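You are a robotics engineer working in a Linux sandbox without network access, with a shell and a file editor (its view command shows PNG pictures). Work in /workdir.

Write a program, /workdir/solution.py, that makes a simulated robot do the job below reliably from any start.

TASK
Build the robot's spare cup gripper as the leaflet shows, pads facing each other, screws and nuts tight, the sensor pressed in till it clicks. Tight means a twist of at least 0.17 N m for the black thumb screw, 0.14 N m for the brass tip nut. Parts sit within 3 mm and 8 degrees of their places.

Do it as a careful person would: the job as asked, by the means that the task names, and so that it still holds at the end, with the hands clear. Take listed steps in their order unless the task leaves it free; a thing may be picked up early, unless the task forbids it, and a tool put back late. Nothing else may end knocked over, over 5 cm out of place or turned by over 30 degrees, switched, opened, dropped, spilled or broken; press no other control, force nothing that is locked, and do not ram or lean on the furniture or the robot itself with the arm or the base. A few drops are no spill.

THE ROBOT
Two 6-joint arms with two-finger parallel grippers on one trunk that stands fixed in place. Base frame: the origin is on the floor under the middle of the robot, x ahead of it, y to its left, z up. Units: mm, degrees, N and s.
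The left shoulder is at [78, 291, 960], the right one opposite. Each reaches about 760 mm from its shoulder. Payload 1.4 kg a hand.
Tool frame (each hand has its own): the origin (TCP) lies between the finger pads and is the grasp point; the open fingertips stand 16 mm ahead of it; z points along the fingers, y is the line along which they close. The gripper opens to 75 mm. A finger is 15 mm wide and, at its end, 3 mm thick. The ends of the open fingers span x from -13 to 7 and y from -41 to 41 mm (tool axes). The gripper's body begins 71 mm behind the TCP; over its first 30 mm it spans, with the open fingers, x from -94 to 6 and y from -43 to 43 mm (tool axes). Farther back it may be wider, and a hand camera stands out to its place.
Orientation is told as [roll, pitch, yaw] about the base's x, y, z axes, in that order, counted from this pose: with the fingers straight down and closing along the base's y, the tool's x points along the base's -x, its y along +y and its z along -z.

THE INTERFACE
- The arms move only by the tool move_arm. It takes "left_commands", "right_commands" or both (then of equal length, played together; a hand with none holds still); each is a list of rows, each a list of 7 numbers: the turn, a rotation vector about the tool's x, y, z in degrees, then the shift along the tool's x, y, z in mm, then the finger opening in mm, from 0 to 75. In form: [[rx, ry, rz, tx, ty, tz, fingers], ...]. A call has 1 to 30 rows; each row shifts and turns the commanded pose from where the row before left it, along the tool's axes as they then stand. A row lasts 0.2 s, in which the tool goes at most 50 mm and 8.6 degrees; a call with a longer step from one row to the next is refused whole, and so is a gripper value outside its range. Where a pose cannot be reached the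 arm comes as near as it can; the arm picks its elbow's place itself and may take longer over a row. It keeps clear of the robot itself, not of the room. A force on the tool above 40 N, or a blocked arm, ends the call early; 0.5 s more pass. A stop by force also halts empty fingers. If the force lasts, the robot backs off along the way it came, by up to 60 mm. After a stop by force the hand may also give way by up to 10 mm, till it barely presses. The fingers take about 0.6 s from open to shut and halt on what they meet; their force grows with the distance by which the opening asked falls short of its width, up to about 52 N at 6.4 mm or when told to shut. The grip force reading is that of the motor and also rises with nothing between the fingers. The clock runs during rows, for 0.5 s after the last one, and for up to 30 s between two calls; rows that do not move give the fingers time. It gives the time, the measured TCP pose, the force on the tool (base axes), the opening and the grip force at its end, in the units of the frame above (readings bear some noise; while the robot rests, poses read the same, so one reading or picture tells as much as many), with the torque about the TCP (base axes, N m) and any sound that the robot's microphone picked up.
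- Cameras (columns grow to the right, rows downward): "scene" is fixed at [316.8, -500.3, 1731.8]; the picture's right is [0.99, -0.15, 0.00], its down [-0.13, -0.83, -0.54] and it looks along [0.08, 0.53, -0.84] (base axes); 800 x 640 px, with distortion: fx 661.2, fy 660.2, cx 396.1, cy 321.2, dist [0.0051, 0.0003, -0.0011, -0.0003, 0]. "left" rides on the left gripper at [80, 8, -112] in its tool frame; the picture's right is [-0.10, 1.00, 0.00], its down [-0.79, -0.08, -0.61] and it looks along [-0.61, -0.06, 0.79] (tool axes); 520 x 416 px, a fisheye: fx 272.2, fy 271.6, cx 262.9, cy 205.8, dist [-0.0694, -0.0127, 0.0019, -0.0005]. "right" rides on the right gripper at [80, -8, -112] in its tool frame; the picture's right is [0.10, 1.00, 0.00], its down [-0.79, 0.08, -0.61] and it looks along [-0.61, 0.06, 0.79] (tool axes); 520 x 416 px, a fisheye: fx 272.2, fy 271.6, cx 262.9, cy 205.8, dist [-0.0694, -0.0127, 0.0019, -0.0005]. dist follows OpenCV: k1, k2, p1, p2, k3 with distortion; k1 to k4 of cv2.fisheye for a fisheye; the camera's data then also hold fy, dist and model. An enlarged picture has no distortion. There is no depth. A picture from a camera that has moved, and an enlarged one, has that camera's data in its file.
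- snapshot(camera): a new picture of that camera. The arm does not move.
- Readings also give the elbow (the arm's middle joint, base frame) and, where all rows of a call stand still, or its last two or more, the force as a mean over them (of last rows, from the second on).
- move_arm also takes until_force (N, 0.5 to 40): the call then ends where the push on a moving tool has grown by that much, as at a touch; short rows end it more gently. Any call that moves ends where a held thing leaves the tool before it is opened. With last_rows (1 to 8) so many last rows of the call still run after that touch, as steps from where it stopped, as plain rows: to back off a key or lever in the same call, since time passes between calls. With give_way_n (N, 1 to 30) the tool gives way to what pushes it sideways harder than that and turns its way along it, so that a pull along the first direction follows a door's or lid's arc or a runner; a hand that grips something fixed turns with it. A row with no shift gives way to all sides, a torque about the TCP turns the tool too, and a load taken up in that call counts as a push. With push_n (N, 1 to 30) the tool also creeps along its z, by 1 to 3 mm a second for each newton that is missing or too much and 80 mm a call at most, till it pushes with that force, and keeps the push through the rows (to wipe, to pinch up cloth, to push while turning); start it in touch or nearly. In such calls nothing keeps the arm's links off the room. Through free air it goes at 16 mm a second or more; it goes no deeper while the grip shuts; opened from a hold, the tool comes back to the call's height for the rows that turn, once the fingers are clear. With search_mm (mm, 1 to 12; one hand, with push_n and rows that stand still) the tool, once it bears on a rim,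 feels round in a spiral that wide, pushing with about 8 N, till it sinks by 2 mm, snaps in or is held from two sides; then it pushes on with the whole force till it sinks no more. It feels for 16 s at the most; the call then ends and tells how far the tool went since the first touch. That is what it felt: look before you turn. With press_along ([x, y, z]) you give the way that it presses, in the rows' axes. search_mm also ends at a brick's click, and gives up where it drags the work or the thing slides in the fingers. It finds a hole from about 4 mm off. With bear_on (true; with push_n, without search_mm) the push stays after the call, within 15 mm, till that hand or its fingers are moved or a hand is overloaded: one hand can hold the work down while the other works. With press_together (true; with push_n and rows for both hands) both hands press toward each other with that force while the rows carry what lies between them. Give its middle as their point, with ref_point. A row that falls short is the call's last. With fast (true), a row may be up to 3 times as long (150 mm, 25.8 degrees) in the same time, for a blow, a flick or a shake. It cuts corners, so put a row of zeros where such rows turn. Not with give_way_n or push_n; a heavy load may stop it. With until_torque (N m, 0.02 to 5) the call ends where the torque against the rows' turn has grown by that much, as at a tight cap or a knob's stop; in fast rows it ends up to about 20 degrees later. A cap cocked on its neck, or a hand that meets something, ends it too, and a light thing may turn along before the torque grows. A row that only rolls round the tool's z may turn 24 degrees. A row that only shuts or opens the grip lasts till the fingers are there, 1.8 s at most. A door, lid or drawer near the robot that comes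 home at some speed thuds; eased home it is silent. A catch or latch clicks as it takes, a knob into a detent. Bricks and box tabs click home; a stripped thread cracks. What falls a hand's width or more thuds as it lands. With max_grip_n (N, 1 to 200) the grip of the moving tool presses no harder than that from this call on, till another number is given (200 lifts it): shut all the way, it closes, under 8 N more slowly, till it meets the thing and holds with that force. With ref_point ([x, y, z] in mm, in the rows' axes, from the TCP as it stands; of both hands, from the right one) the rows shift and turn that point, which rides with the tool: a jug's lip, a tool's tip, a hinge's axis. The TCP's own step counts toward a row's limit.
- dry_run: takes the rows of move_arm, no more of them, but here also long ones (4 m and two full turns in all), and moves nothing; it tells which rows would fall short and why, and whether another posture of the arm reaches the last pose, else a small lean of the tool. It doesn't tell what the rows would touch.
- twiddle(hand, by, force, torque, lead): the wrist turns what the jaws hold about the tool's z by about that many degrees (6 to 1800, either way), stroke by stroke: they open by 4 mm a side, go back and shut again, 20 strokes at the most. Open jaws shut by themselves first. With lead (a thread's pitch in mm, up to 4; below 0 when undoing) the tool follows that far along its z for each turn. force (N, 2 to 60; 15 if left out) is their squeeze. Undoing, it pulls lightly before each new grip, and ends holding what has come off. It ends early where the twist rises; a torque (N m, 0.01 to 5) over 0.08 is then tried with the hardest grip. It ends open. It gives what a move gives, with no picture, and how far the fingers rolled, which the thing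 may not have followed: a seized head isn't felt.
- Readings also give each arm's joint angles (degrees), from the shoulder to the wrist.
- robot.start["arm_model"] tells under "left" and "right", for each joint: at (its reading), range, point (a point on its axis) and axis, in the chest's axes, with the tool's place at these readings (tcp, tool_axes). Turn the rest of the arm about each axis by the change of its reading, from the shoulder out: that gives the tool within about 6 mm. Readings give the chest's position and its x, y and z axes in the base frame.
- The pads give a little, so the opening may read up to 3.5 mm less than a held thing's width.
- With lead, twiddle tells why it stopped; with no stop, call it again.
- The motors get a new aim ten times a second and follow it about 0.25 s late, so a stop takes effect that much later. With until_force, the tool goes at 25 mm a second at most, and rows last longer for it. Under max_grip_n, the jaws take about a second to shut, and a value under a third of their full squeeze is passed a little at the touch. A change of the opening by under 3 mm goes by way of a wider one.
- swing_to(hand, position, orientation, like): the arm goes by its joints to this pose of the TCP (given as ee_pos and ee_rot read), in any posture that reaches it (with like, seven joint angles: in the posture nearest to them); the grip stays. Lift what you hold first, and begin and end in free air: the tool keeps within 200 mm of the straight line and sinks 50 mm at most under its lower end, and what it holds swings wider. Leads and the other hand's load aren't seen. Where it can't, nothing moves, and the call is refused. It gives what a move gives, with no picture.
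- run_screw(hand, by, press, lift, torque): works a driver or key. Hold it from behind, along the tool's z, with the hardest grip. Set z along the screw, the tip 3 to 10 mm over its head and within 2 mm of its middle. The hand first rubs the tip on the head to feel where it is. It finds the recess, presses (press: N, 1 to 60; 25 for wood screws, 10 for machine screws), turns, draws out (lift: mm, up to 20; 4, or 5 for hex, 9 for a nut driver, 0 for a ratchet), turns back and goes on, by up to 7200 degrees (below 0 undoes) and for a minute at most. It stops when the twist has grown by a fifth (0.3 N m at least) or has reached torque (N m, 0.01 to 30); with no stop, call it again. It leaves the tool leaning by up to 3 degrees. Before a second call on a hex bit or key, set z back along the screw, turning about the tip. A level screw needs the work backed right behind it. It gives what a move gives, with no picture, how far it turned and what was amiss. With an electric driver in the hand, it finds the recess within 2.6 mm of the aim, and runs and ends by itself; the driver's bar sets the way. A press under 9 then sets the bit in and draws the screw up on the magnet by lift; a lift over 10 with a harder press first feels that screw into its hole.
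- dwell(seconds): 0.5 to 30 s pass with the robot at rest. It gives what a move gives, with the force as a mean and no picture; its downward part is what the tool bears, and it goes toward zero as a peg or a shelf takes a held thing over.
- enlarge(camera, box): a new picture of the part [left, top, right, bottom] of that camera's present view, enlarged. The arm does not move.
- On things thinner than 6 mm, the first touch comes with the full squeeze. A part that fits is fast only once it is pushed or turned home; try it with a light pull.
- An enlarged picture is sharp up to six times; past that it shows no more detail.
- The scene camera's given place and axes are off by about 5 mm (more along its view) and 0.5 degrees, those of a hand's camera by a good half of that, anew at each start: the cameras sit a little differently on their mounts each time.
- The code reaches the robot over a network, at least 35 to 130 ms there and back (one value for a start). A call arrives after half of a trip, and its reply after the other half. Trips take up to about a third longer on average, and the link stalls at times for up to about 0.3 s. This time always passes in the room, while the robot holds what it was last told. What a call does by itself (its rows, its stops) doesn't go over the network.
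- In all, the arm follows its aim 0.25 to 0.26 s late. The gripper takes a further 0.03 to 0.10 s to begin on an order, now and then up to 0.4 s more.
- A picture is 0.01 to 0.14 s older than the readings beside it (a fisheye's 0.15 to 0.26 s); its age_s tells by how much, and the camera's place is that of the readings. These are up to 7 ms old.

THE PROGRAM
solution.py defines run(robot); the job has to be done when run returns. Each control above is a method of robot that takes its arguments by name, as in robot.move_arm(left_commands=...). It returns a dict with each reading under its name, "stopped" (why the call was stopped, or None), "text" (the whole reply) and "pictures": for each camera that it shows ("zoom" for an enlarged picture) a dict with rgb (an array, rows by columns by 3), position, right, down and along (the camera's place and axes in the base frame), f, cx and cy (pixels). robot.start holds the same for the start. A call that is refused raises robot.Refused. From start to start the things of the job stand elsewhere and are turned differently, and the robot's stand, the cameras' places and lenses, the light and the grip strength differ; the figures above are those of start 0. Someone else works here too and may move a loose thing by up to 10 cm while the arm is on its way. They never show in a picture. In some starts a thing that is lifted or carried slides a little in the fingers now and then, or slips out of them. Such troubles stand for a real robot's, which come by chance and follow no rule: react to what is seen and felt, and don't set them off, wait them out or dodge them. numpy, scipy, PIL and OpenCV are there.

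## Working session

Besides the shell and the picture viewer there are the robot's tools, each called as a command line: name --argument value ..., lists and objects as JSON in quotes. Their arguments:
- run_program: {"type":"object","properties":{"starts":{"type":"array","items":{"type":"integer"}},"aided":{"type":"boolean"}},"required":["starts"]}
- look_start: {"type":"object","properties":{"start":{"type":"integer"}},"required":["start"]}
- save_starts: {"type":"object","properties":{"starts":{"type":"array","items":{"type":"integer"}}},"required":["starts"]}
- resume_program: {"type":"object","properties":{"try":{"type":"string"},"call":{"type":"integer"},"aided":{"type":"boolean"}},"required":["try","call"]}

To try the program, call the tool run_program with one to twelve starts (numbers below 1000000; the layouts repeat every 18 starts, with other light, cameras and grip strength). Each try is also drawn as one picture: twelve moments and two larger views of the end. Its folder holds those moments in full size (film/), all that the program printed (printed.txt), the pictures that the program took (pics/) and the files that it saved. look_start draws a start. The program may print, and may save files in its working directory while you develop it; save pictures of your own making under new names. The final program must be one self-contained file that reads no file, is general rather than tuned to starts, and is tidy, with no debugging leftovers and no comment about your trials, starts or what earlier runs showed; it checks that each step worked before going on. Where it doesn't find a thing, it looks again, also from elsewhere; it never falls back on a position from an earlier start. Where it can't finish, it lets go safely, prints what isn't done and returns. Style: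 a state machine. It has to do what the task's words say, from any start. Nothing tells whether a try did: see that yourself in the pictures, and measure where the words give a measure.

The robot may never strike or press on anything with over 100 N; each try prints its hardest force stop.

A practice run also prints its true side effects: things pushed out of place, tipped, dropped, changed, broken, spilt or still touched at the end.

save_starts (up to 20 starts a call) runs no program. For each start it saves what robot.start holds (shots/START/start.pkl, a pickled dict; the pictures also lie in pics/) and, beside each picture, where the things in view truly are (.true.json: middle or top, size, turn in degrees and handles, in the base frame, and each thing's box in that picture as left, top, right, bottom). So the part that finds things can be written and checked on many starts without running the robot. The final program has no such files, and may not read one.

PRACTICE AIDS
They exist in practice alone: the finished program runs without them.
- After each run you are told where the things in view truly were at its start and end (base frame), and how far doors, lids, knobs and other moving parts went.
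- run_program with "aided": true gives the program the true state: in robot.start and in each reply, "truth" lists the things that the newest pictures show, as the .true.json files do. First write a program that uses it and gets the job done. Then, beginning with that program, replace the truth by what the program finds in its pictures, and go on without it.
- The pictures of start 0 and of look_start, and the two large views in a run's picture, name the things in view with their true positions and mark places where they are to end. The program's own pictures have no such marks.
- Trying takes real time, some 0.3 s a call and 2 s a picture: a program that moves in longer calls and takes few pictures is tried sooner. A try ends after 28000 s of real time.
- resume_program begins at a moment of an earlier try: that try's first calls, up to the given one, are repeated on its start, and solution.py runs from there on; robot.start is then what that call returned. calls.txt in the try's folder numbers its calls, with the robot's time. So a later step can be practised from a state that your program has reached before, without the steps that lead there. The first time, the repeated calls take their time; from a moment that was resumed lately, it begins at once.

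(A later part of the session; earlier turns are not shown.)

```bash
cd /workdir; cat src/m4_parts.py; cat dev/rs.sh dev/hk.sh; ls dev; cat dev/ed.py
```

```text
from m3_shapes import *


# ----------------------------------------------------------------------------
# The kit. A part's origin lies at its foot, on the axis that it goes in along; x points to the housing's middle.
# ----------------------------------------------------------------------------

TABLE = 740.0
HOUSING_HEIGHT = 70.0


def housing_shape():
    shape, outer, pocket = Shape("housing"), rect(-114, 114, -28, 28, 8), rect(-78, 78, -19.5, 19.5)
    for outline, z in ((outer, 0), (outer, -37), (pocket, 0), (pocket, -9.75)):
        shape.rim(outline, z)
    shape.pierced(outer, pocket, -9.75, 0)
    shape.block(outer, -37, -9.75)
    for side in (1, -1):
        shape.rim(circle(3.4, 102 * side), 0)
        shape.rim(circle(3.2, 86 * side, -17 * side), 0)
    shape.block(square(6), -9.75, -2.4)
    shape.rim(square(6), -2.4)
    shape.rim(square(4), -0.9)
    shape.block(circle(28, count=12), -61, -37)
    shape.block(circle(40, count=16), -61, -53)
    shape.box(rect(-89.3, 89.3, -59.2, 59.2), -70, -61)
    for x, y in grid((-78, 78), (-48, 48)):
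        shape.rim(circle(4.3, x, y), -59.5)
    return shape


def pinion_shape():
    shape, bore = Shape("pinion"), square(6.5)
    angles = np.radians(np.arange(16)[:, None] * 22.5 + [-8.9, -3, 3, 8.9]).ravel()
    teeth = np.c_[np.cos(angles), np.sin(angles)] * np.tile([8.62, 10.2, 10.2, 8.62], 16)[:, None]
    shape.rim(teeth, 9)
    shape.rim(bore, 9)
    shape.rim(bore, 0)
    shape.pierced(circle(8.6, count=16), bore, 0, 9)
    return shape


def rack_shape():
    shape = Shape("jaw rack")
    shape.box(rect(-11, 82, 9.9, 18.9), 0.3, 9.7)
    shape.box(rect(-10.9, 10.5, -9.3, 9.9), 0.3, 9.7)
    for side, z0, z1, z2 in ((16, 9.7, 16.8, 18.2), (11.9, 18.2, 79.5, 81)):
        shape.box(square(side), z0, z1)
        shape.block(square(side), z1, z2, square(side - 2))
        shape.rim(square(side - 2), z2)
    shape.barrel(2.6, 81, 91)
    shape.cone(2.6, 91, 1.7, 93)
    return shape


def dowel_shape():
    shape = Shape("dowel")
    shape.barrel(3, 2, 24)
    shape.cone(3, 24, 2, 26)
    shape.cone(3, 2, 2, 0)
    return shape


def cover_shape():
    shape, outer = Shape("cover"), rect(-114, 114, -28, 28, 8)
    shape.rim(outer, 0.2)
    shape.rim(outer, 6)
    shape.rim(circle(5), 6)
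    for side in (1, -1):
        window = side * rect(42, 74, -8.4, 8.4)
        shape.rim(window, 6)
        shape.rim(window, 0.2)
        shape.rim(circle(3.4, 102 * side), 6)
        shape.rim(circle(3.25, 86 * side, -17 * side), 6)
        shape.pierced(side * np.maximum(outer, (0, -28)), window, 0, 6)
    return shape


def screw_shape():
    shape = Shape("thumb screw")
    for radius, z0, z1 in ((2.65, 0.6, 14), (5.95, 14, 25), (11.95, 25, 35.2)):
        shape.barrel(radius, z0, z1)
        shape.rim(circle(radius), z0)
    shape.rim(circle(11.95), 35.2)
    shape.block(circle(10.75, count=20), 35, 36)
    return shape


def sensor_shape():
    shape = Shape("sensor")
    for radius, z0, z1 in ((4.6, 0, 5), (11, 5, 16.8)):
        shape.barrel(radius, z0, z1)
        shape.rim(circle(radius), z0)
    shape.cone(11, 16.8, 9.55, 19)
    shape.rim(circle(11), 16.8)
    shape.rim(circle(6.55), 19)
    return shape


def finger_shape():
    shape, outer, bore = Shape("finger"), rect(-9.9, 17, -11.85, 11.85), square(12.7)
    half = np.array([(-9.9, 11.85), (17, 11.85), (17, 4.55), (14.5, 4.55), (14.5, 8), (9.95, 8)])
    shape.rim(np.vstack([half, half[::-1] * (1, -1)]), 56)
    shape.rim(bore, 56)
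    shape.rim(bore, 0)
    shape.rim(outer, 0)
    shape.uprights(outer, 0, 56)
    shape.line((17, 4.55, 56), (17, 4.55, 11.2), (17, -4.55, 11.2), (17, -4.55, 56))
    shape.pierced(rect(-9.9, 9.95, -11.85, 11.85), bore, 0, 56)
    shape.block(rect(9, 17, -11.85, 11.85), 0, 11.2)
    for side in (1, -1):
        shape.block(rect(9, 17, 8 * side, 11.85 * side), 0, 56)
        shape.block(rect(14.5, 17, 4.55 * side, 11.85 * side), 0, 56)
    return shape


def pad_shape():
    shape, face = Shape("pad"), np.array([(0, 15.9), (7.35, 15.9), (3.9, 0), (7.35, -15.9), (0, -15.9)])
    shape.rim(face, 0)
    shape.rim(face, 45)
    shape.uprights(face, 0, 45)
    for side in (1, -1):
        shape.block(np.vstack([face[:3], [(0, -0.2), (3.9, -0.2)]]) * (1, side), 0, 45)
    shape.box(rect(-7.35, -3.8, -7.57, 7.57), 0.8, 44.2)
    shape.box(rect(-4, 0.1, -4.05, 4.05), 0.8, 44.2)
    return shape


def plate_shape():
    shape, outer, bore = Shape("tip plate"), rect(-10, 20, -12, 12, 3), square(13)
    for outline, z in itertools.product((outer, bore), (0, 9)):
        shape.rim(outline, z)
    for x, y in grid((-7, 17), (-9, 9)):
        shape.barrels.append((np.array([x, y]), 3, 0, 9))
    shape.pierced(outer, bore, 0, 9)
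    return shape


def nut_shape():
    shape = Shape("tip nut")
    for radius, z0, z1 in ((8.2, 0, 4.1), (10.85, 4.1, 13)):
        shape.barrel(radius, z0, z1)
        shape.rim(circle(radius), z0)
    shape.rim(circle(10.85), 13)
    shape.block(circle(9.8, count=20), 12.8, 13.7)
    shape.rim(circle(3.95), 13.7)
    shape.rim(circle(3.95), 0)
    return shape


@functools.lru_cache(None)
def jaws_shape(opening):
    """The robot's own fingers, in the tool's frame."""
    jaw, tip = Shape("jaw"), [(5.7, 0, 15.8), (5.7, 2.85, 15.8), (-5.35, 2.85, 16), (-5.35, 0, 16)]
    waist = [(6, 0, 3.1), (6, 7.75, -12.35), (-24.4, 7.75, -12.35), (-16.9, 0, 3.1)]
    root = [(6, 3.2, -50), (6, 23.4, -50), (-52, 23.4, -50), (-57.5, 2.95, -42)]
    jaw.line(root[3], waist[3], tip[3], tip[0], tip[1], waist[1], root[1])
    jaw.hull(tip + waist)
    jaw.hull(waist + root)
    jaw.hull(root + list(grid((6, -80), (3, 25), (-54,))))
    jaw.hull(grid((6, -94), (2, 25), (-54, -72)))
    shape = Shape("jaws")
    shape.add(jaw, flat(y=opening / 2))
    shape.add(jaw, np.diag([1.0, -1, 1, 1]) @ flat(y=opening / 2))
    shape.hull(grid((6, -94), (-45, 45), (-68, -100)))
    return shape


@functools.lru_cache(None)
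def wrist_shape():
    """What rides behind the fingers: the motors, and the camera on its stalk."""
    shape = Shape("wrist")
    shape.block(circle(31, -44, count=8), -140, -100)
    shape.block(circle(48, -44, count=8), -205, -135)
    shape.block(rect(-20, 85, -14, 14), -134, -116)
    shape.hull([(x, y, z) for x, z in ((90, -102), (68, -119), (85, -142), (108, -124)) for y in (-23, 23)])
    return shape


def board_shape():
    shape, outer = Shape("board"), rect(-125, 125, -60, 60, 3)
    shape.block(outer, 0, 16)
    shape.rim(outer, 0)
    for outline in [outer] + BOARD_HOLES:
        shape.rim(outline, 16)
    return shape


def cradle_shape():
    shape = Shape("cradle")
    shape.block(rect(-100, 100, -8, 8), -12, -0.5)
    for x in (-30, 30):
        shape.block(rect(x - 5, x + 5, -34, 34), -12, -0.5)
    return shape


def leaflet_shape():
    shape = Shape("leaflet")
    face = [(-211, 0, 2), (211, 0, 2), (211, -151.5, 264), (-211, -151.5, 264)]
    shape.line(*face, face[0])
    shape.hull(face + [(x, y - 5, z - 2) for x, y, z in face])
    shape.block(rect(-211, 211, -190, -5), 0, 2)
    return shape


class Kind:
    """One sort of part.

    colour: its hue against the table's, how far that may stray, and its darkest and lightest tone.
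    turns: how many turns about its axis look alike (0: it is round). flips: it looks alike upside down.
    grips: for each, the point that the pads close on, their heading, the width, and how far behind
    the fingertips that point may lie. rough_grips will only do for fetching it: it turns as the jaws close.
    """

    def __init__(self, shape, count, weight_centre, colour, grips, rough_grips=(), turns=1, flips=False):
        self.name, self.shape, self.count, self.colour = shape.name, shape, count, colour
        self.grips, self.rough_grips = grips, list(rough_grips)
        self.weight_centre = np.array(weight_centre, float)
        self.height = shape.corners()[:, 2].max()
        self.round = turns == 0
        self.turns = turns
        self.alike = [flat(yaw=yaw) for yaw in np.arange(0, 360, 360 / (turns or 24))]
        if flips:
            self.alike += [turned @ flat(z=self.height) @ spin(x=180) for turned in self.alike]
        self.alike = np.array(self.alike)

    def rests(self):
        """The poses in which it can lie on a level face, centred over the origin, each with its angle of tipping."""
        corners, rests = self.shape.corners(), []
        for down in np.vstack([-UP, UP, np.unique(ConvexHull(corners).equations[:, :3].round(3), axis=0)]):
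            down = unit((norm(down[:2]), 0, down[2]) if self.round or self.turns > 2 else down)
            axis = np.cross(down, -UP)
            frame = spin(*unit(axis if norm(axis) > 1e-6 else (0, 1, 0)) * np.degrees(np.arccos(-down[2])))
            points, weight = apply(frame, corners), apply(frame, self.weight_centre)
            floor = points[:, 2].min()
            foot = cv2.convexHull(points[points[:, 2] < floor + 0.9, :2].astype(np.float32))
            tipping = np.degrees(np.arctan2(cv2.pointPolygonTest(foot, tuple(weight[:2]), True), weight[2] - floor))
            if not rests or tipping > 10 and all((self.alike[:, :3, :3] @ rest[2, :3] @ down).min() > -0.99 for rest, _ in rests):
                rests.append((self.grounded(frame), tipping))
        return rests

    def grounded(self, frame):
        """This pose, shifted till the part is centred over the origin and touches its level."""
        return shifted(frame, -np.r_[apply(frame, self.shape.ball()[0])[:2], apply(frame, self.shape.corners())[:, 2].min()])

    def yaws(self, rest, pitch):
        """The turns of a resting part about the vertical that differ from one another."""
        if abs(rest[2, 2]) < 0.99:
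            return np.arange(0, 360, pitch)
        return np.arange(0, 360 / self.turns if self.turns else 1, pitch)

    def nearest(self, frame, other):
        """Of the poses that look like frame, the one that is turned least from the other."""
        choices = frame @ self.alike
        best = choices[np.argmax(np.einsum("nij,ij->n", choices[:, :3, :3], other[:3, :3]))]
        return best @ flat(yaw=yaw_of(inv(best) @ other)) if self.round else best


DOWEL_HOLES = [(100, 30), (50, 30)]
BOARD_HOLES = ([circle(3.5, *spot) for spot in DOWEL_HOLES + [(100, -32), (40, -32)]] + [circle(5.5, -20, -32)]
               + [rect(x - 8.2, x + 8.2, y - 16.5, y + 16.5) for x, y in ((-35, 30), (-95, 5))])
BRASS, ORANGE, BLUE, WOOD = (92, 25, -9, 9), (55, 25, -9, 9), (222, 20, -9, 9), (105, 35, 0.3, 9)
STEEL, WHITE, GREY, BLACK = (217, 45, -9, 9), (217, 45, -0.1, 9), (217, 45, -0.8, 1), (265, 95, -9, 0.35)

HOUSING, CRADLE, LEAFLET = housing_shape(), cradle_shape(), leaflet_shape()
BOARD = Kind(board_shape(), 1, (0, 0, 8), WOOD, [])
PINION = Kind(pinion_shape(), 1, (0, 0, 4.5), BRASS,
              [((0, 0, 5.5), heading, 20, (3.5, 2, 0.5)) for heading in (0, 22.5, 45, 67.5)], turns=4, flips=True)
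RACK = Kind(rack_shape(), 2, (12.5, 5, 23.5), STEEL,
            [((0, 0, z), heading, 12, (9,)) for z in (68, 45) for heading in (0, 90)],
            [((0, 0, z), heading, 16, (9,)) for z in (68, 45) for heading in (25, 65, 115, 155)])
DOWEL = Kind(dowel_shape(), 2, (0, 0, 13), STEEL, [((0, 0, 21), 0, 6, (6, 3, 0, -2))], turns=0, flips=True)
COVER = Kind(cover_shape(), 1, (0, 0, 3), BLUE, [((x, 0, 3.5), 0, 56, (6, 3, 1.5, -0.2)) for x in (0, 12, 24)], turns=2)
SCREW = Kind(screw_shape(), 2, (0, 0, 25), BLACK, [((0, 0, 30.5), 0, 24, (3, 1.5, 0))], turns=0)
SENSOR = Kind(sensor_shape(), 1, (0, 0, 11.5), BLACK, [((0, 0, 13), 0, 22, (3.5, 2))], turns=0)
FINGER = Kind(finger_shape(), 2, (3, 0, 27), WHITE,
              [((3.5, 0, z), heading, width, (9, 5)) for z in (44, 28, 12) for heading, width in ((0, 24), (90, 27))],
              [((3.5, 0, z), heading, 33, (9, 2)) for z in (48, 28) for heading in (22, 68, 112, 158)])
PAD = Kind(pad_shape(), 2, (0.5, 0, 22.5), ORANGE, [((3.7, 0, 34), 0, 32, (9, 4, 0))],
           [((0, 0, 38), heading, 15 + abs(heading - 90) // 4, (9, 2)) for heading in (55, 72, 90, 108, 125)], flips=True)
PLATE = Kind(plate_shape(), 2, (6.5, 0, 4.5), GREY,
             [((5, 0, 4.5), heading, width, (2.5, 1, -0.5)) for heading, width in ((0, 24), (90, 30))],
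             [((5, 0, 4.5), heading, 35, (2, 0.5)) for heading in (22, 68, 112, 158)], flips=True)
NUT = Kind(nut_shape(), 2, (0, 0, 7.5), BRASS, [((0, 0, 9), 0, 22, (6, 4, 2))], turns=0)
KINDS = [PINION, RACK, DOWEL, COVER, SCREW, SENSOR, FINGER, PAD, PLATE, NUT]
THREADED = [SCREW, NUT]


class Seat:
    """Where one part goes: its place on the housing, or on the part in another seat.

    entries: the heights over that place at which it has to pass an opening or a pin, the highest first.
    """

    def __init__(self, kind, place, entries, base=None):
        self.kind, self.place, self.entries, self.base = kind, place, entries, base
        self.part, self.fastened = None, kind not in (SCREW, SENSOR, NUT)

    def root(self):
        return self.base.root() if self.base else self

    def home(self, housing):
        """Where the part belongs, with the racks in their places."""
        return (self.base.home(housing) if self.base else housing) @ self.place

    def frame(self, housing):
        return (self.base.part.frame if self.base else housing) @ self.place


def leaflet_steps():
    """The seats, step by step as the leaflet lists them; within a step the order is free."""
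    ends = flat(), flat(yaw=180)
    racks = [Seat(RACK, end @ flat(-58, -0.1, -10), [10]) for end in ends]
    fingers = [Seat(FINGER, flat(z=18.2), [75, 63], rack) for rack in racks]
    return [[Seat(PINION, flat(z=-9.8), [9])],
            racks,
            [Seat(DOWEL, end @ flat(-86, 17, -10), [10]) for end in ends],
            [Seat(COVER, flat(), [83, 71, 16])],
            [Seat(SCREW, end @ flat(-102, 0, -8), [14]) for end in ends],
            [Seat(SENSOR, flat(z=1), [5])],
            fingers,
            [Seat(PAD, flat(17.3, 0, 10.2), [46], finger) for finger in fingers],
            [Seat(PLATE, flat(z=74.2), [19, 7], rack) for rack in racks],
            [Seat(NUT, flat(z=83.2), [10], rack) for rack in racks]]
#!/bin/bash
# rs.sh RUNFOLDER CALL 'stop expression' ['python lines for prepare(job,m)']
d=/workdir/snap/$(date +%H%M%S); mkdir -p $d; cp /workdir/src/m*.py /workdir/dev/harness.py $d/
cat > /workdir/solution.py <<F
import sys; sys.path.insert(0,'$d')
from harness import *
S['src']='$d'
def prepare(job,m):
    ${4:-pass}
def run(robot): drive(robot,resume=('$1',${2:-0}),stop=lambda job,nm,kind: ${3:-False},prepare=prepare)
F
#!/bin/bash
# hk.sh RUNFOLDER CALL hookfile  (hookfile defines hook(job,m))
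d=/workdir/snap/$(date +%H%M%S); mkdir -p $d; cp /workdir/src/m*.py /workdir/dev/harness.py $d/
(echo "import sys; sys.path.insert(0,'$d')
from harness import *
S['src']='$d'"; cat $3; echo "def run(robot): drive(robot,resume=('$1',$2),hook=hook)") > /workdir/solution.py
__pycache__
build.py
cal_005_start0.pkl
cal_005_start18.pkl
calobj_005_start0.pkl
calobj_005_start18.pkl
d_b.py
d_bl.py
d_bl2.py
d_cal.py
d_cal2.py
d_chk.py
d_col.py
d_dip.py
d_dry.py
d_dry2.py
d_el.py
d_el2.py
d_el3.py
d_fing.py
d_fing2.py
d_fr.py
d_fr2.py
d_fr3.py
d_house.py
d_kn.py
d_parts.py
d_sim.py
d_st.py
d_tw.py
d_x.py
dims.py
dryD.pkl
ed.py
emu.py
fingP.pkl
found_104.pkl
found_105.pkl
found_107.pkl
found_92.pkl
found_93.pkl
found_94.pkl
found_96.pkl
found_99.pkl
harness.py
hk.sh
lay.py
leaf.py
lg.sh
mont.py
off.py
rs.sh
sf.py
show7.py
sol_collect.py
summ.py
t0.py
t1.py
t_find.py
t_id.py
t_plan.py
t_str.py
truths.py
util.py
import glob
def path(k): return glob.glob('/workdir/src/%s*.py'%k)[0]
def edit(k,*pairs):
    p=path(k); s=open(p).read()
    for a,b in zip(pairs[::2],pairs[1::2]):
        assert s.count(a)==1,(p,a,s.count(a))
        s=s.replace(a,b)
    open(p,'w').write(s)
def redef(k,name,text):
    """Replace the def called name (first match) by text."""
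    import re
    p=path(k); L=open(p).read().split('\n')
    i=[n for n,l in enumerate(L) if re.match(r'\s*(def|class) %s\\b'.replace('\\\\','\\')%name,l)][0]; ind=len(L[i])-len(L[i].lstrip()); j=i+1
    while j<len(L) and (not L[j].strip() or len(L[j])-len(L[j].lstrip())>ind): j+=1
    while not L[j-1].strip(): j-=1
    if not text: j+=1
    L[i:j]=text.strip('\n').split('\n') if text else []
    open(p,'w').write('\n'.join(L))
```

```bash
cd /workdir; cat src/m5_vision.py; cat dev/harness.py; cat dev/summ.py dev/lg.sh
```

```text
from m3_shapes import *


# ----------------------------------------------------------------------------
# Pictures, and fitting shapes to their edges
# ----------------------------------------------------------------------------

class View:
    """An enlarged picture, its camera's pose, and what of the robot stands before it, told in the camera's frame."""

    def __init__(self, picture, camera, screens=()):
        self.rgb = np.asarray(picture["rgb"])
        self.f = picture["f"]
        self.centre = np.array([picture["cx"], picture["cy"]]) - 0.5
        self.size = np.array(self.rgb.shape[1::-1])
        self.camera, self.screens = camera, screens
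        self.tone = cv2.GaussianBlur(self.rgb.astype(np.float32), (0, 0), 0.7)
        self.cache = {}

    def project(self, points):
        local = apply(inv(self.camera), points)
        return local[..., :2] / np.maximum(local[..., 2:], 1.0) * self.f + self.centre

    def rays(self, pixels):
        slopes = (np.asarray(pixels, float) - self.centre) / self.f
        return np.concatenate([slopes, np.ones_like(slopes[..., :1])], -1) @ self.camera[:3, :3].T

    def at_height(self, pixels, z):
        rays = self.rays(pixels)
        return self.camera[:3, 3] + rays * (z - self.camera[2, 3]) / np.minimum(rays[..., 2:], -1e-3)

    def inside(self, pixels, border=3):
        return ((pixels > border) & (pixels < self.size - 1 - border)).all(-1)

    def shows(self, points, blockers=()):
        seen, eye = self.inside(self.project(points)), self.camera[:3, 3]
        for shape, frame, grow in [(s, self.camera @ place, g) for s, place, g in self.screens] + list(blockers):
            seen[seen] = ~hidden(points[seen], eye, shape, frame, grow)
        return seen

    def mm_per_pixel(self, point):
        return max(apply(inv(self.camera), point)[2], 30.0) / self.f


def sample(image, pixels):
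    spots = np.ascontiguousarray(pixels, np.float32).reshape(len(pixels), -1, 2)
    values = cv2.remap(image, spots, None, cv2.INTER_LINEAR, borderMode=cv2.BORDER_REPLICATE)
    return values.reshape(pixels.shape[:-1] + image.shape[2:])


class Outline:
    """The edge points of a rigid group of shapes that one view shows."""

    def __init__(self, view, group, frame, blockers=(), spacing=7.0):
        self.view = view
        eye = view.camera[:3, 3]
        placed = [(shape, frame @ place, 0.6) for shape, place in group]
        points, directions, numbers = [], [], []
        for index, (shape, place) in enumerate(group):
            world = frame @ place
            mm = view.mm_per_pixel(apply(world, shape.ball()[0]))
            local, along, edge = shape.edge_points(apply(inv(world), eye), spacing * mm)
            spots = apply(world, local)
            seen = view.shows(spots, placed[:index] + placed[index + 1:] + list(blockers))
            points.append(apply(place, local[seen]))
            directions.append(along[seen] @ place[:3, :3].T)
            numbers.append(edge[seen] + 1000 * index)
        self.points, self.directions, self.numbers = np.vstack(points), np.vstack(directions), np.concatenate(numbers)

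    def pixels(self, frame):
        return self.view.project(apply(frame, self.points))

    def scan(self, frame, reach):
        """Measure the edge strength along each point's normal, up to reach pixels either way."""
        self.origins = self.pixels(frame)
        tangents = unit(self.view.project(apply(frame, self.points + 0.1 * self.directions)) - self.origins)
        self.normals = tangents[:, ::-1] * [1, -1]
        self.reach = int(np.ceil(reach))
        offsets = np.arange(-self.reach - 1, self.reach + 2, dtype=np.float32)
        line = self.origins[:, None] + offsets[:, None] * self.normals[:, None]
        before, middle, after = (sample(self.view.tone, line + side * tangents[:, None]) for side in (-1.5, 0, 1.5))
        profile = (before + middle + after) / 3
        self.strength = norm(profile[:, 2:] - profile[:, :-2]) / 2 * self.view.inside(line[:, 1:-1], 1)
        along = norm(after - before)[:, 1:-1] / 3
        faint = 0.03 * (profile[:, 1:-1].mean(2) + 40)
        self.quality = self.strength ** 2 / (self.strength ** 2 + 6 * along ** 2 + faint ** 2)

    def peaks(self, count=4):
        """The offsets and qualities of the best few edges on each normal."""
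        left, here, right = self.strength[:, :-2], self.strength[:, 1:-1], self.strength[:, 2:]
        nearby = cv2.dilate(self.strength.astype(np.float32), np.ones((1, 9), np.uint8))[:, 1:-1]
        quality = self.quality[:, 1:-1] * ((here > left) & (here >= right)) * np.minimum(1, 1.5 * here / (nearby + 1e-6))
        fraction = np.clip(0.5 * (right - left) / np.maximum(2 * here - left - right, 1e-6), -0.5, 0.5)
        best = np.argsort(-quality, axis=1)[:, :count]
        return best + 1 - self.reach + np.take_along_axis(fraction, best, 1), np.take_along_axis(quality, best, 1)

    def moved(self, frame):
        return ((self.pixels(frame) - self.origins) * self.normals).sum(1)

    def jacobian(self, frame):
        """How many pixels each point moves along its normal for a step of the frame."""
        to_camera = inv(self.view.camera) @ frame
        local = apply(to_camera, self.points)
        depth = local[:, 2:]
        pull = np.c_[self.normals, -(self.normals * local[:, :2]).sum(1, keepdims=True) / depth] * self.view.f / depth
        pull = pull @ to_camera[:3, :3]
        return np.c_[pull, np.radians(np.cross(self.points, pull))]


class Fit:
    def __init__(self, frame, score=0.0, count=0, information=None):
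        self.frame, self.score, self.count = frame, score, count
        self.information = np.zeros((6, 6)) if information is None else information


def fit(views, group, frame, slack, blockers=(), reaches=(10, 4), anchor=None, spacing=7.0):
    """Refine the pose of a group of shapes. slack tells how far each of its six steps may stray from anchor."""
    anchor = frame if anchor is None else anchor
    stiffness = np.diag(1 / np.square(slack)) if np.ndim(slack) == 1 else slack
    for reach in reaches:
        outlines = [Outline(view, group, frame, blockers, spacing) for view in views]
        outlines = [outline for outline in outlines if len(outline.points) > 3]
        if sum(len(outline.points) for outline in outlines) < 10:
            return Fit(frame)
        for outline in outlines:
            outline.scan(frame, reach + 2)
        offsets, quality = (np.vstack(part) for part in zip(*(outline.peaks() for outline in outlines)))
        jacobian = np.vstack([outline.jacobian(frame) for outline in outlines])
        for width in np.geomspace(max(reach / 2, 1.0), max(reach / 8, 0.7), 7):
            misses = offsets - np.concatenate([outline.moved(frame) for outline in outlines])[:, None]
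            votes = quality * np.exp(-0.5 * (misses / width) ** 2)
            support = votes.sum(1)
            weights = support / (support + 0.3) / (2 * width) ** 2
            miss = (votes * misses).sum(1) / (support + 1e-9)
            information = jacobian.T @ (jacobian * weights[:, None])
            pull = jacobian.T @ (weights * miss) - stiffness @ step_of(inv(anchor) @ frame)
            frame = frame @ step(np.linalg.solve(information + stiffness, pull))
    leeway = max(1.2, 0.35 / views[0].mm_per_pixel(frame[:3, 3]))
    score = (quality * np.exp(-0.5 * (misses / leeway) ** 2)).max(1).mean()
    return Fit(frame, float(score), len(miss), information)


def sweep(views, group, frame, steps, blockers=(), blur=2.0, spacing=9.0):
    """How well the edges match after each of many small steps of the frame."""
    total, count = np.zeros(len(steps)), 0
    for view in views:
        outline = Outline(view, group, frame, blockers, spacing)
        if len(outline.points) < 4:
            continue
        pixels = outline.pixels(frame)
        tangents = view.project(apply(frame, outline.points + 0.1 * outline.directions)) - pixels
        bins = np.round(np.arctan2(tangents[:, 1], tangents[:, 0]) / np.pi * 8).astype(int) % 8
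        flow = np.stack([(outline.pixels(frame @ step(0.1 * axis)) - pixels) * 10 for axis in np.eye(6)])
        maps, scale = edge_maps(view, blur)
        spots = ((pixels + np.tensordot(steps, flow, 1) + 0.5) / scale + 1).astype(np.int32)
        columns = np.clip(spots[..., 0], 0, maps.shape[2] - 1)
        rows = np.clip(spots[..., 1], 0, maps.shape[1] - 1)
        total += maps[bins, rows, columns].sum(1)
        count += len(pixels)
    return total / max(count, 12)


def edge_maps(view, blur):
    """For eight directions, how clearly an edge of that direction passes within blur pixels."""
    if "edges" not in view.cache:
        dx, dy = (cv2.Sobel(np.log(view.tone + 40), cv2.CV_32F, *order, scale=0.125) for order in ((1, 0), (0, 1)))
        xx, xy, yy = (cv2.GaussianBlur(cv2.transform(a * b, np.ones((1, 3))), (0, 0), 0.8)
                      for a, b in ((dx, dx), (dx, dy), (dy, dy)))
        view.cache["edges"] = []
        for angle in np.arange(8) * np.pi / 8:
            sine, cosine = float(np.sin(angle)), float(np.cos(angle))
            across = sine * sine * xx - 2 * sine * cosine * xy + cosine * cosine * yy
            view.cache["edges"].append(across / (across + 5 * (xx + yy - across) + 0.04 ** 2))
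    blur = int(round(blur))
    scale = max(1, blur // 2)
    if blur not in view.cache:
        kernel = np.ones((blur // 2 * 2 + 1,) * 2, np.uint8)
        maps = [cv2.resize(cv2.dilate(edges, kernel), None, fx=1 / scale, fy=1 / scale, interpolation=cv2.INTER_AREA)
                for edges in view.cache["edges"]]
        view.cache[blur] = np.stack([np.pad(cv2.GaussianBlur(m, (0, 0), 0.4 * blur / scale), 1) for m in maps])
    return view.cache[blur], scale


def search(views, group, frames, reach, slack, blockers=(), level=True, keep=2):
    """Fit a group that lies within reach of one of the frames: on their level, or else across the first view."""
    mm = views[0].mm_per_pixel(frames[0][:3, 3])
    blur = int(np.clip(reach / mm / 18, 2, 6)) * 2
    offsets = span(reach, 0.8 * blur * mm)
    shifts = grid(offsets, offsets, (0,)) @ (np.eye(3) if level else views[0].camera[:3, :3].T)
    guesses = []
    for frame in frames:
        steps = np.c_[shifts @ frame[:3, :3], 0 * shifts]
        scores = sweep(views[:1], group, frame, steps, blockers, blur)
        for _ in range(keep):
            best = scores.argmax()
            guesses.append((scores[best], shifted(frame, shifts[best])))
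            scores[norm(shifts - shifts[best]) < 2.5 * blur * mm] = -1
    guesses.sort(key=lambda guess: -guess[0])
    fits = [fit(views, group, frame, slack, blockers, (2.2 * blur, 1.1 * blur, 3)) for _, frame in guesses[:keep]]
    return max(fits, key=lambda found: found.score)


def search_along(views, group, frame, steps, slack, blockers=()):
    """Fit a group that lies near the frame, after one of these steps."""
    scores, fits = sweep(views, group, frame, steps, blockers), []
    floor = 0.9 * scores.max()
    while len(fits) < 2 and scores.max() >= floor:
        best = steps[scores.argmax()]
        fits.append(fit(views, group, frame @ step(best), slack, blockers, (6, 3)))
        scores[norm(steps - best) < 1.2] = -1
    return max(fits, key=lambda found: found.score)


def slack_about(frame, pivot, slack):
    """The stiffness of a frame that may stray by slack along and about the axes of pivot."""
    carried = carry_step(inv(pivot) @ frame)
    return carried.T @ np.diag(1 / np.square(slack)) @ carried


def plan_view(view, frame, xs, ys):
    """The picture laid onto the xy plane of a frame: rows follow xs, columns ys."""
    points = apply(frame, np.stack(np.meshgrid(xs, ys, [0.0], indexing="ij"), -1)[:, :, 0])
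    pixels = view.project(points)
    return sample(view.tone, pixels), view.inside(pixels)
"""Dev-only logging round the program: wraps robot calls and fits."""
import sys,os,time,pickle,inspect
os.environ.setdefault('OMP_NUM_THREADS','1')
import numpy as np,cv2
np.set_printoptions(precision=2,suppress=True,linewidth=200)
LOG=None; S=dict(n=0,clock=0,pic=0,t0=time.time(),depth=0)
def log(*a):
    global LOG
    if LOG is None: LOG=open('log.txt','w')
    print('%4d %6.1f'%(S['n'],S['clock']),*a,file=LOG,flush=True)
def caller(k=2,n=3):
    out=[]; f=sys._getframe(k)
    while f and len(out)<n:
        nm=f.f_code.co_name
        if nm not in('call','play','w','<listcomp>','<genexpr>','<lambda>','run','slide','shift','call2','sw2','steer'): out.append(nm)
        f=f.f_back
    return '<'.join(out)
class Spy:
    def __init__(s,robot): s._r=robot; s.start=robot.start; s.Refused=robot.Refused; s.last=robot.start
    def __getattr__(s,name):
        fn=getattr(s._r,name)
        def w(**kw):
            S['n']+=1
            try: r=fn(**kw)
            except s.Refused as e: log('REFUSED',name,e); raise
            S['clock']=r.get('clock',S['clock']); s.last=r
            if name in('enlarge','snapshot'):
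                S['pic']+=1
                for p in r['pictures'].values(): p['n']=S['n']; p['cam']=kw['camera']
                return r
            h=kw.get('hand') or ('left' if 'left_commands' in kw else 'right')
            extra=[l for l in r['text'].split('\n') if l and not l.startswith(('left_','right_','chest','clock')) and 'joints allow' not in l]
            o={k:v for k,v in kw.items() if 'commands' not in k}
            log(' ',h[0],name if name!='move_arm' else len(kw[h+'_commands']),caller(2,2),np.array(r[h+'_ee_pos']),'F',np.array(r[h+'_force']),'T',np.array(r[h+'_wrist_torque']),'op',r[h+'_opening'],r[h+'_gripper_force'],o or '',' | '.join(extra))
            return r
        return w
def install(M,save=True):
    """M: list of modules sharing the names."""
    m0=M[0]; init=m0.View.__init__
    def vinit(self,picture,*a,**k): init(self,picture,*a,**k); self.n=picture.get('n',0); self.cam=picture.get('cam','?')
    m0.View.__init__=vinit
    def wrapfit(fn,name):
        sig=inspect.signature(fn)
        def w(*a,**k):
            S['depth']+=1; t=time.time()
            try: F=fn(*a,**k)
            finally: S['depth']-=1
            if S['depth']==0 and not S.get('quiet'):
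                b=sig.bind(*a,**k); b.apply_defaults(); A=b.arguments; fr=A['frame'] if 'frame' in A else min(A['frames'],key=lambda f:m0.gap(f,F.frame)[1])
                nm=A['group'][0][0].name; d=np.r_[F.frame[:3,3]-fr[:3,3],m0.turn_of(F.frame[:3,:3]@fr[:3,:3].T)]
                log('   fit',nm,caller(2,2),[(v.cam[0],v.n) for v in A['views']],'score %.2f n %d'%(F.score,F.count),'d',d,'%.2fs'%(time.time()-t))
                if save:
                    rec=dict(name=nm,who=caller(2,3),views=[dict(n=v.n,cam=v.cam,camera=v.camera,f=v.f,centre=v.centre,screens=[(s.name,p,g,s.blocks if s.name in('arm','jaws') else None) for s,p,g in v.screens],px=m0.Outline(v,A['group'],F.frame,A['blockers'],6).pixels(F.frame).astype(np.float32)) for v in A['views']],group=[(s.name,p) for s,p in A['group']],frame=F.frame,start=fr,slack=A['slack'],score=F.score,info=F.information,blockers=[(s.name,p,g) for s,p,g in A['blockers']])
                    with open('fits.pkl','ab') as f: pickle.dump(rec,f)
            return F
        return w
    for name in('fit','search'):
        w=wrapfit(getattr(m0,name),name)
        for m in M:
            if hasattr(m,name): setattr(m,name,w)
def mods():
    import glob,importlib
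    d=S.get('src','/workdir/src'); sys.path.insert(0,d)
    return [importlib.import_module(os.path.basename(f)[:-3]) for f in sorted(glob.glob(d+'/m*.py'))][::-1]

def drive(robot,resume=None,stop=None,hook=None,prepare=None):
    """Run the job with logging and checkpoints. resume: run folder whose checkpoint at this clock is loaded."""
    import glob,traceback
    M=mods(); install(M); m=M[0]; spy=Spy(robot)
    for x in M: x.log=log; x.print=lambda *a: log('PRINT',*a)
    cv2.setNumThreads(1)
    fixed={'robot':spy}
    for k in m.KINDS+[m.BOARD]: fixed['k'+k.name]=k; fixed['s'+k.name]=k.shape
    for s in (m.HOUSING,m.CRADLE,m.LEAFLET): fixed['s'+s.name]=s
    ids={id(v):k for k,v in fixed.items()}
    class P(pickle.Pickler):
        def persistent_id(s,o): return ids.get(id(o))
    class U(pickle.Unpickler):
        def persistent_load(s,k): return fixed[k]
    def enter(job,state):
        h=job.handling; nm=state.__name__; kind=h.kind.name if h and nm not in('choose','take_stock') else ''
        log('STATE',nm,kind,'real %.0f cpu %.0f'%(time.time()-S['t0'],time.process_time()))
        for lens in [job.cell.lens]+[a.lens for a in job.cell.arms]: lens['rgb']=np.zeros(np.shape(lens['rgb'])[:2]+(0,))
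        with open('ck_%d_%.1f.pkl'%(S['n'],S['clock']),'wb') as f: P(f).dump((job,nm,S['n']))
        if stop and stop(job,nm,kind): return None
        return state()
    m.Job.enter=enter; state=None
    QF=open('q.txt','w'); call=m.Cell.call; sw=m.Cell.sight_work
    def call2(cell,name,**k):
        r=call(cell,name,**k)
        for a in cell.arms:
            if a.side+'_commands' in k: print('m',S['n'],a.side,*a.chain.inverse(a.reading)[0][0].round(3),*a.chain.inverse(a.aim)[0][0].round(3),*a.force,*a.torque,file=QF,flush=True)
        return r
    def sw2(cell,arm,views,*a):
        ok=sw(cell,arm,views,*a)
        if ok: print('s',S['n'],arm.side,*arm.chain.inverse(arm.reading)[0][0].round(3),*arm.chain.inverse(arm.tool())[0][0].round(3),*(arm.tool()-arm.reading)[:3,3].round(2),file=QF,flush=True)
        return ok
    m.Cell.call=call2; m.Cell.sight_work=sw2
    if robot.start.get('clock',1)>0:
        job,nm,S['n']=U(open(glob.glob('/workdir/runs/%s/ck_%d_*.pkl'%resume)[0],'rb')).load(); state=getattr(job,nm)
        for a in job.cell.arms:
            if a.side+'_ee_pos' in robot.start: a.read(robot.start)
    else: job=m.Job(spy)
    if prepare: state=prepare(job,m) or state
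    try: hook(job,m) if hook else job.run(state)
    except Exception: log(traceback.format_exc()); print(traceback.format_exc()[-600:])
    print('seated',sum(bool(s.part) for st in job.steps for s in st),'real %.0f cpu %.0f'%(time.time()-S['t0'],time.process_time()))
"""summ.py 032 [starts]: one compact story per run."""
import sys,glob,re
for d in sorted(glob.glob('/workdir/runs/%s_*'%sys.argv[1])):
    if sys.argv[2:] and d.split('start')[1] not in sys.argv[2:]: continue
    out=[]; dips=0; winds=0; last=''
    for l in open(d+'/log.txt'):
        w=l.split()
        if 'Error' in l: out.append('ERROR '+l.strip()[:90])
        if len(w)<3 or not w[0].isdigit(): continue
        last=w[0]+'@'+w[1]
        if w[2]=='PLAN':
            mm=re.match(r'.*PLAN (.*) (left|right) cost (\S+) lean \[(.*), (.*)\] (\w+)',l)
            out.append('| %s %s%s %s%s'%(w[0],{'seat':'','relay':'*','rough':'**'}.get(mm[6],mm[6]+' '),mm[1].split()[-1],mm[2][0],mm[4]+('' if abs(int(mm[4])-int(mm[5]))<3 else '/'+mm[5])))
        if w[2]=='DIP' and w[3]!='0': dips+=1
        if w[2]=='WIND': winds+=1
        if w[2] in('STATE','SETBACK'):
            if dips: out.append('+%d'%dips)
            if winds: out.append('w%d'%winds)
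            dips=winds=0
        if w[2]=='SETBACK': out.append('!!%s %s!!'%(w[0],' '.join(w[3:]).replace('the ','')[:70]))
        if w[2]=='NOTE': out.append('(%s %s)'%(w[0],' '.join(w[3:])[:70]))
        if w[2]=='SEATED':
            mm=re.match(r'.*SEATED .*? ([\d.]+) \[(.*)\]',l); v=[float(x) for x in mm[2].split()]
            if float(mm[1])<0.45 or max(map(abs,v[:3]))>1.5: out.append('?%s%s'%(mm[1],[round(x,1) for x in v[:3]]))
        if 'heard' in l and 'snap' not in l: out.append('<%s %s>'%(w[0],l.split('heard')[1].split()[1]))
        if re.search('force on the|blocked|out of reach',l) and w[2]!='SETBACK' and w[2]!='PRINT': out.append('<%s %s>'%(w[0],re.search('force on the|blocked|out of reach',l)[0].split()[0]))
    print('==',d.split('start')[1],'L%d'%(int(d.split('start')[1])%18),last,' '.join(out))
#!/bin/bash
# lg.sh 012s0 from to [grep pattern]
d=$(ls -d /workdir/runs/${1/s/_start})
awk -v a=$2 -v b=$3 '$1>=a && $1<=b' $d/log.txt | grep -E "${4:-.}" | sed -E 's/ T \[[^]]*\]//; s/ +/ /g; s/\[ /[/g; s/ \]/]/g; s/ [0-9.]+s$//; s/'"'"'//g; s/^ ?([0-9]+) [0-9.]+ /\1 /' | cut -c1-${W:-170}
```

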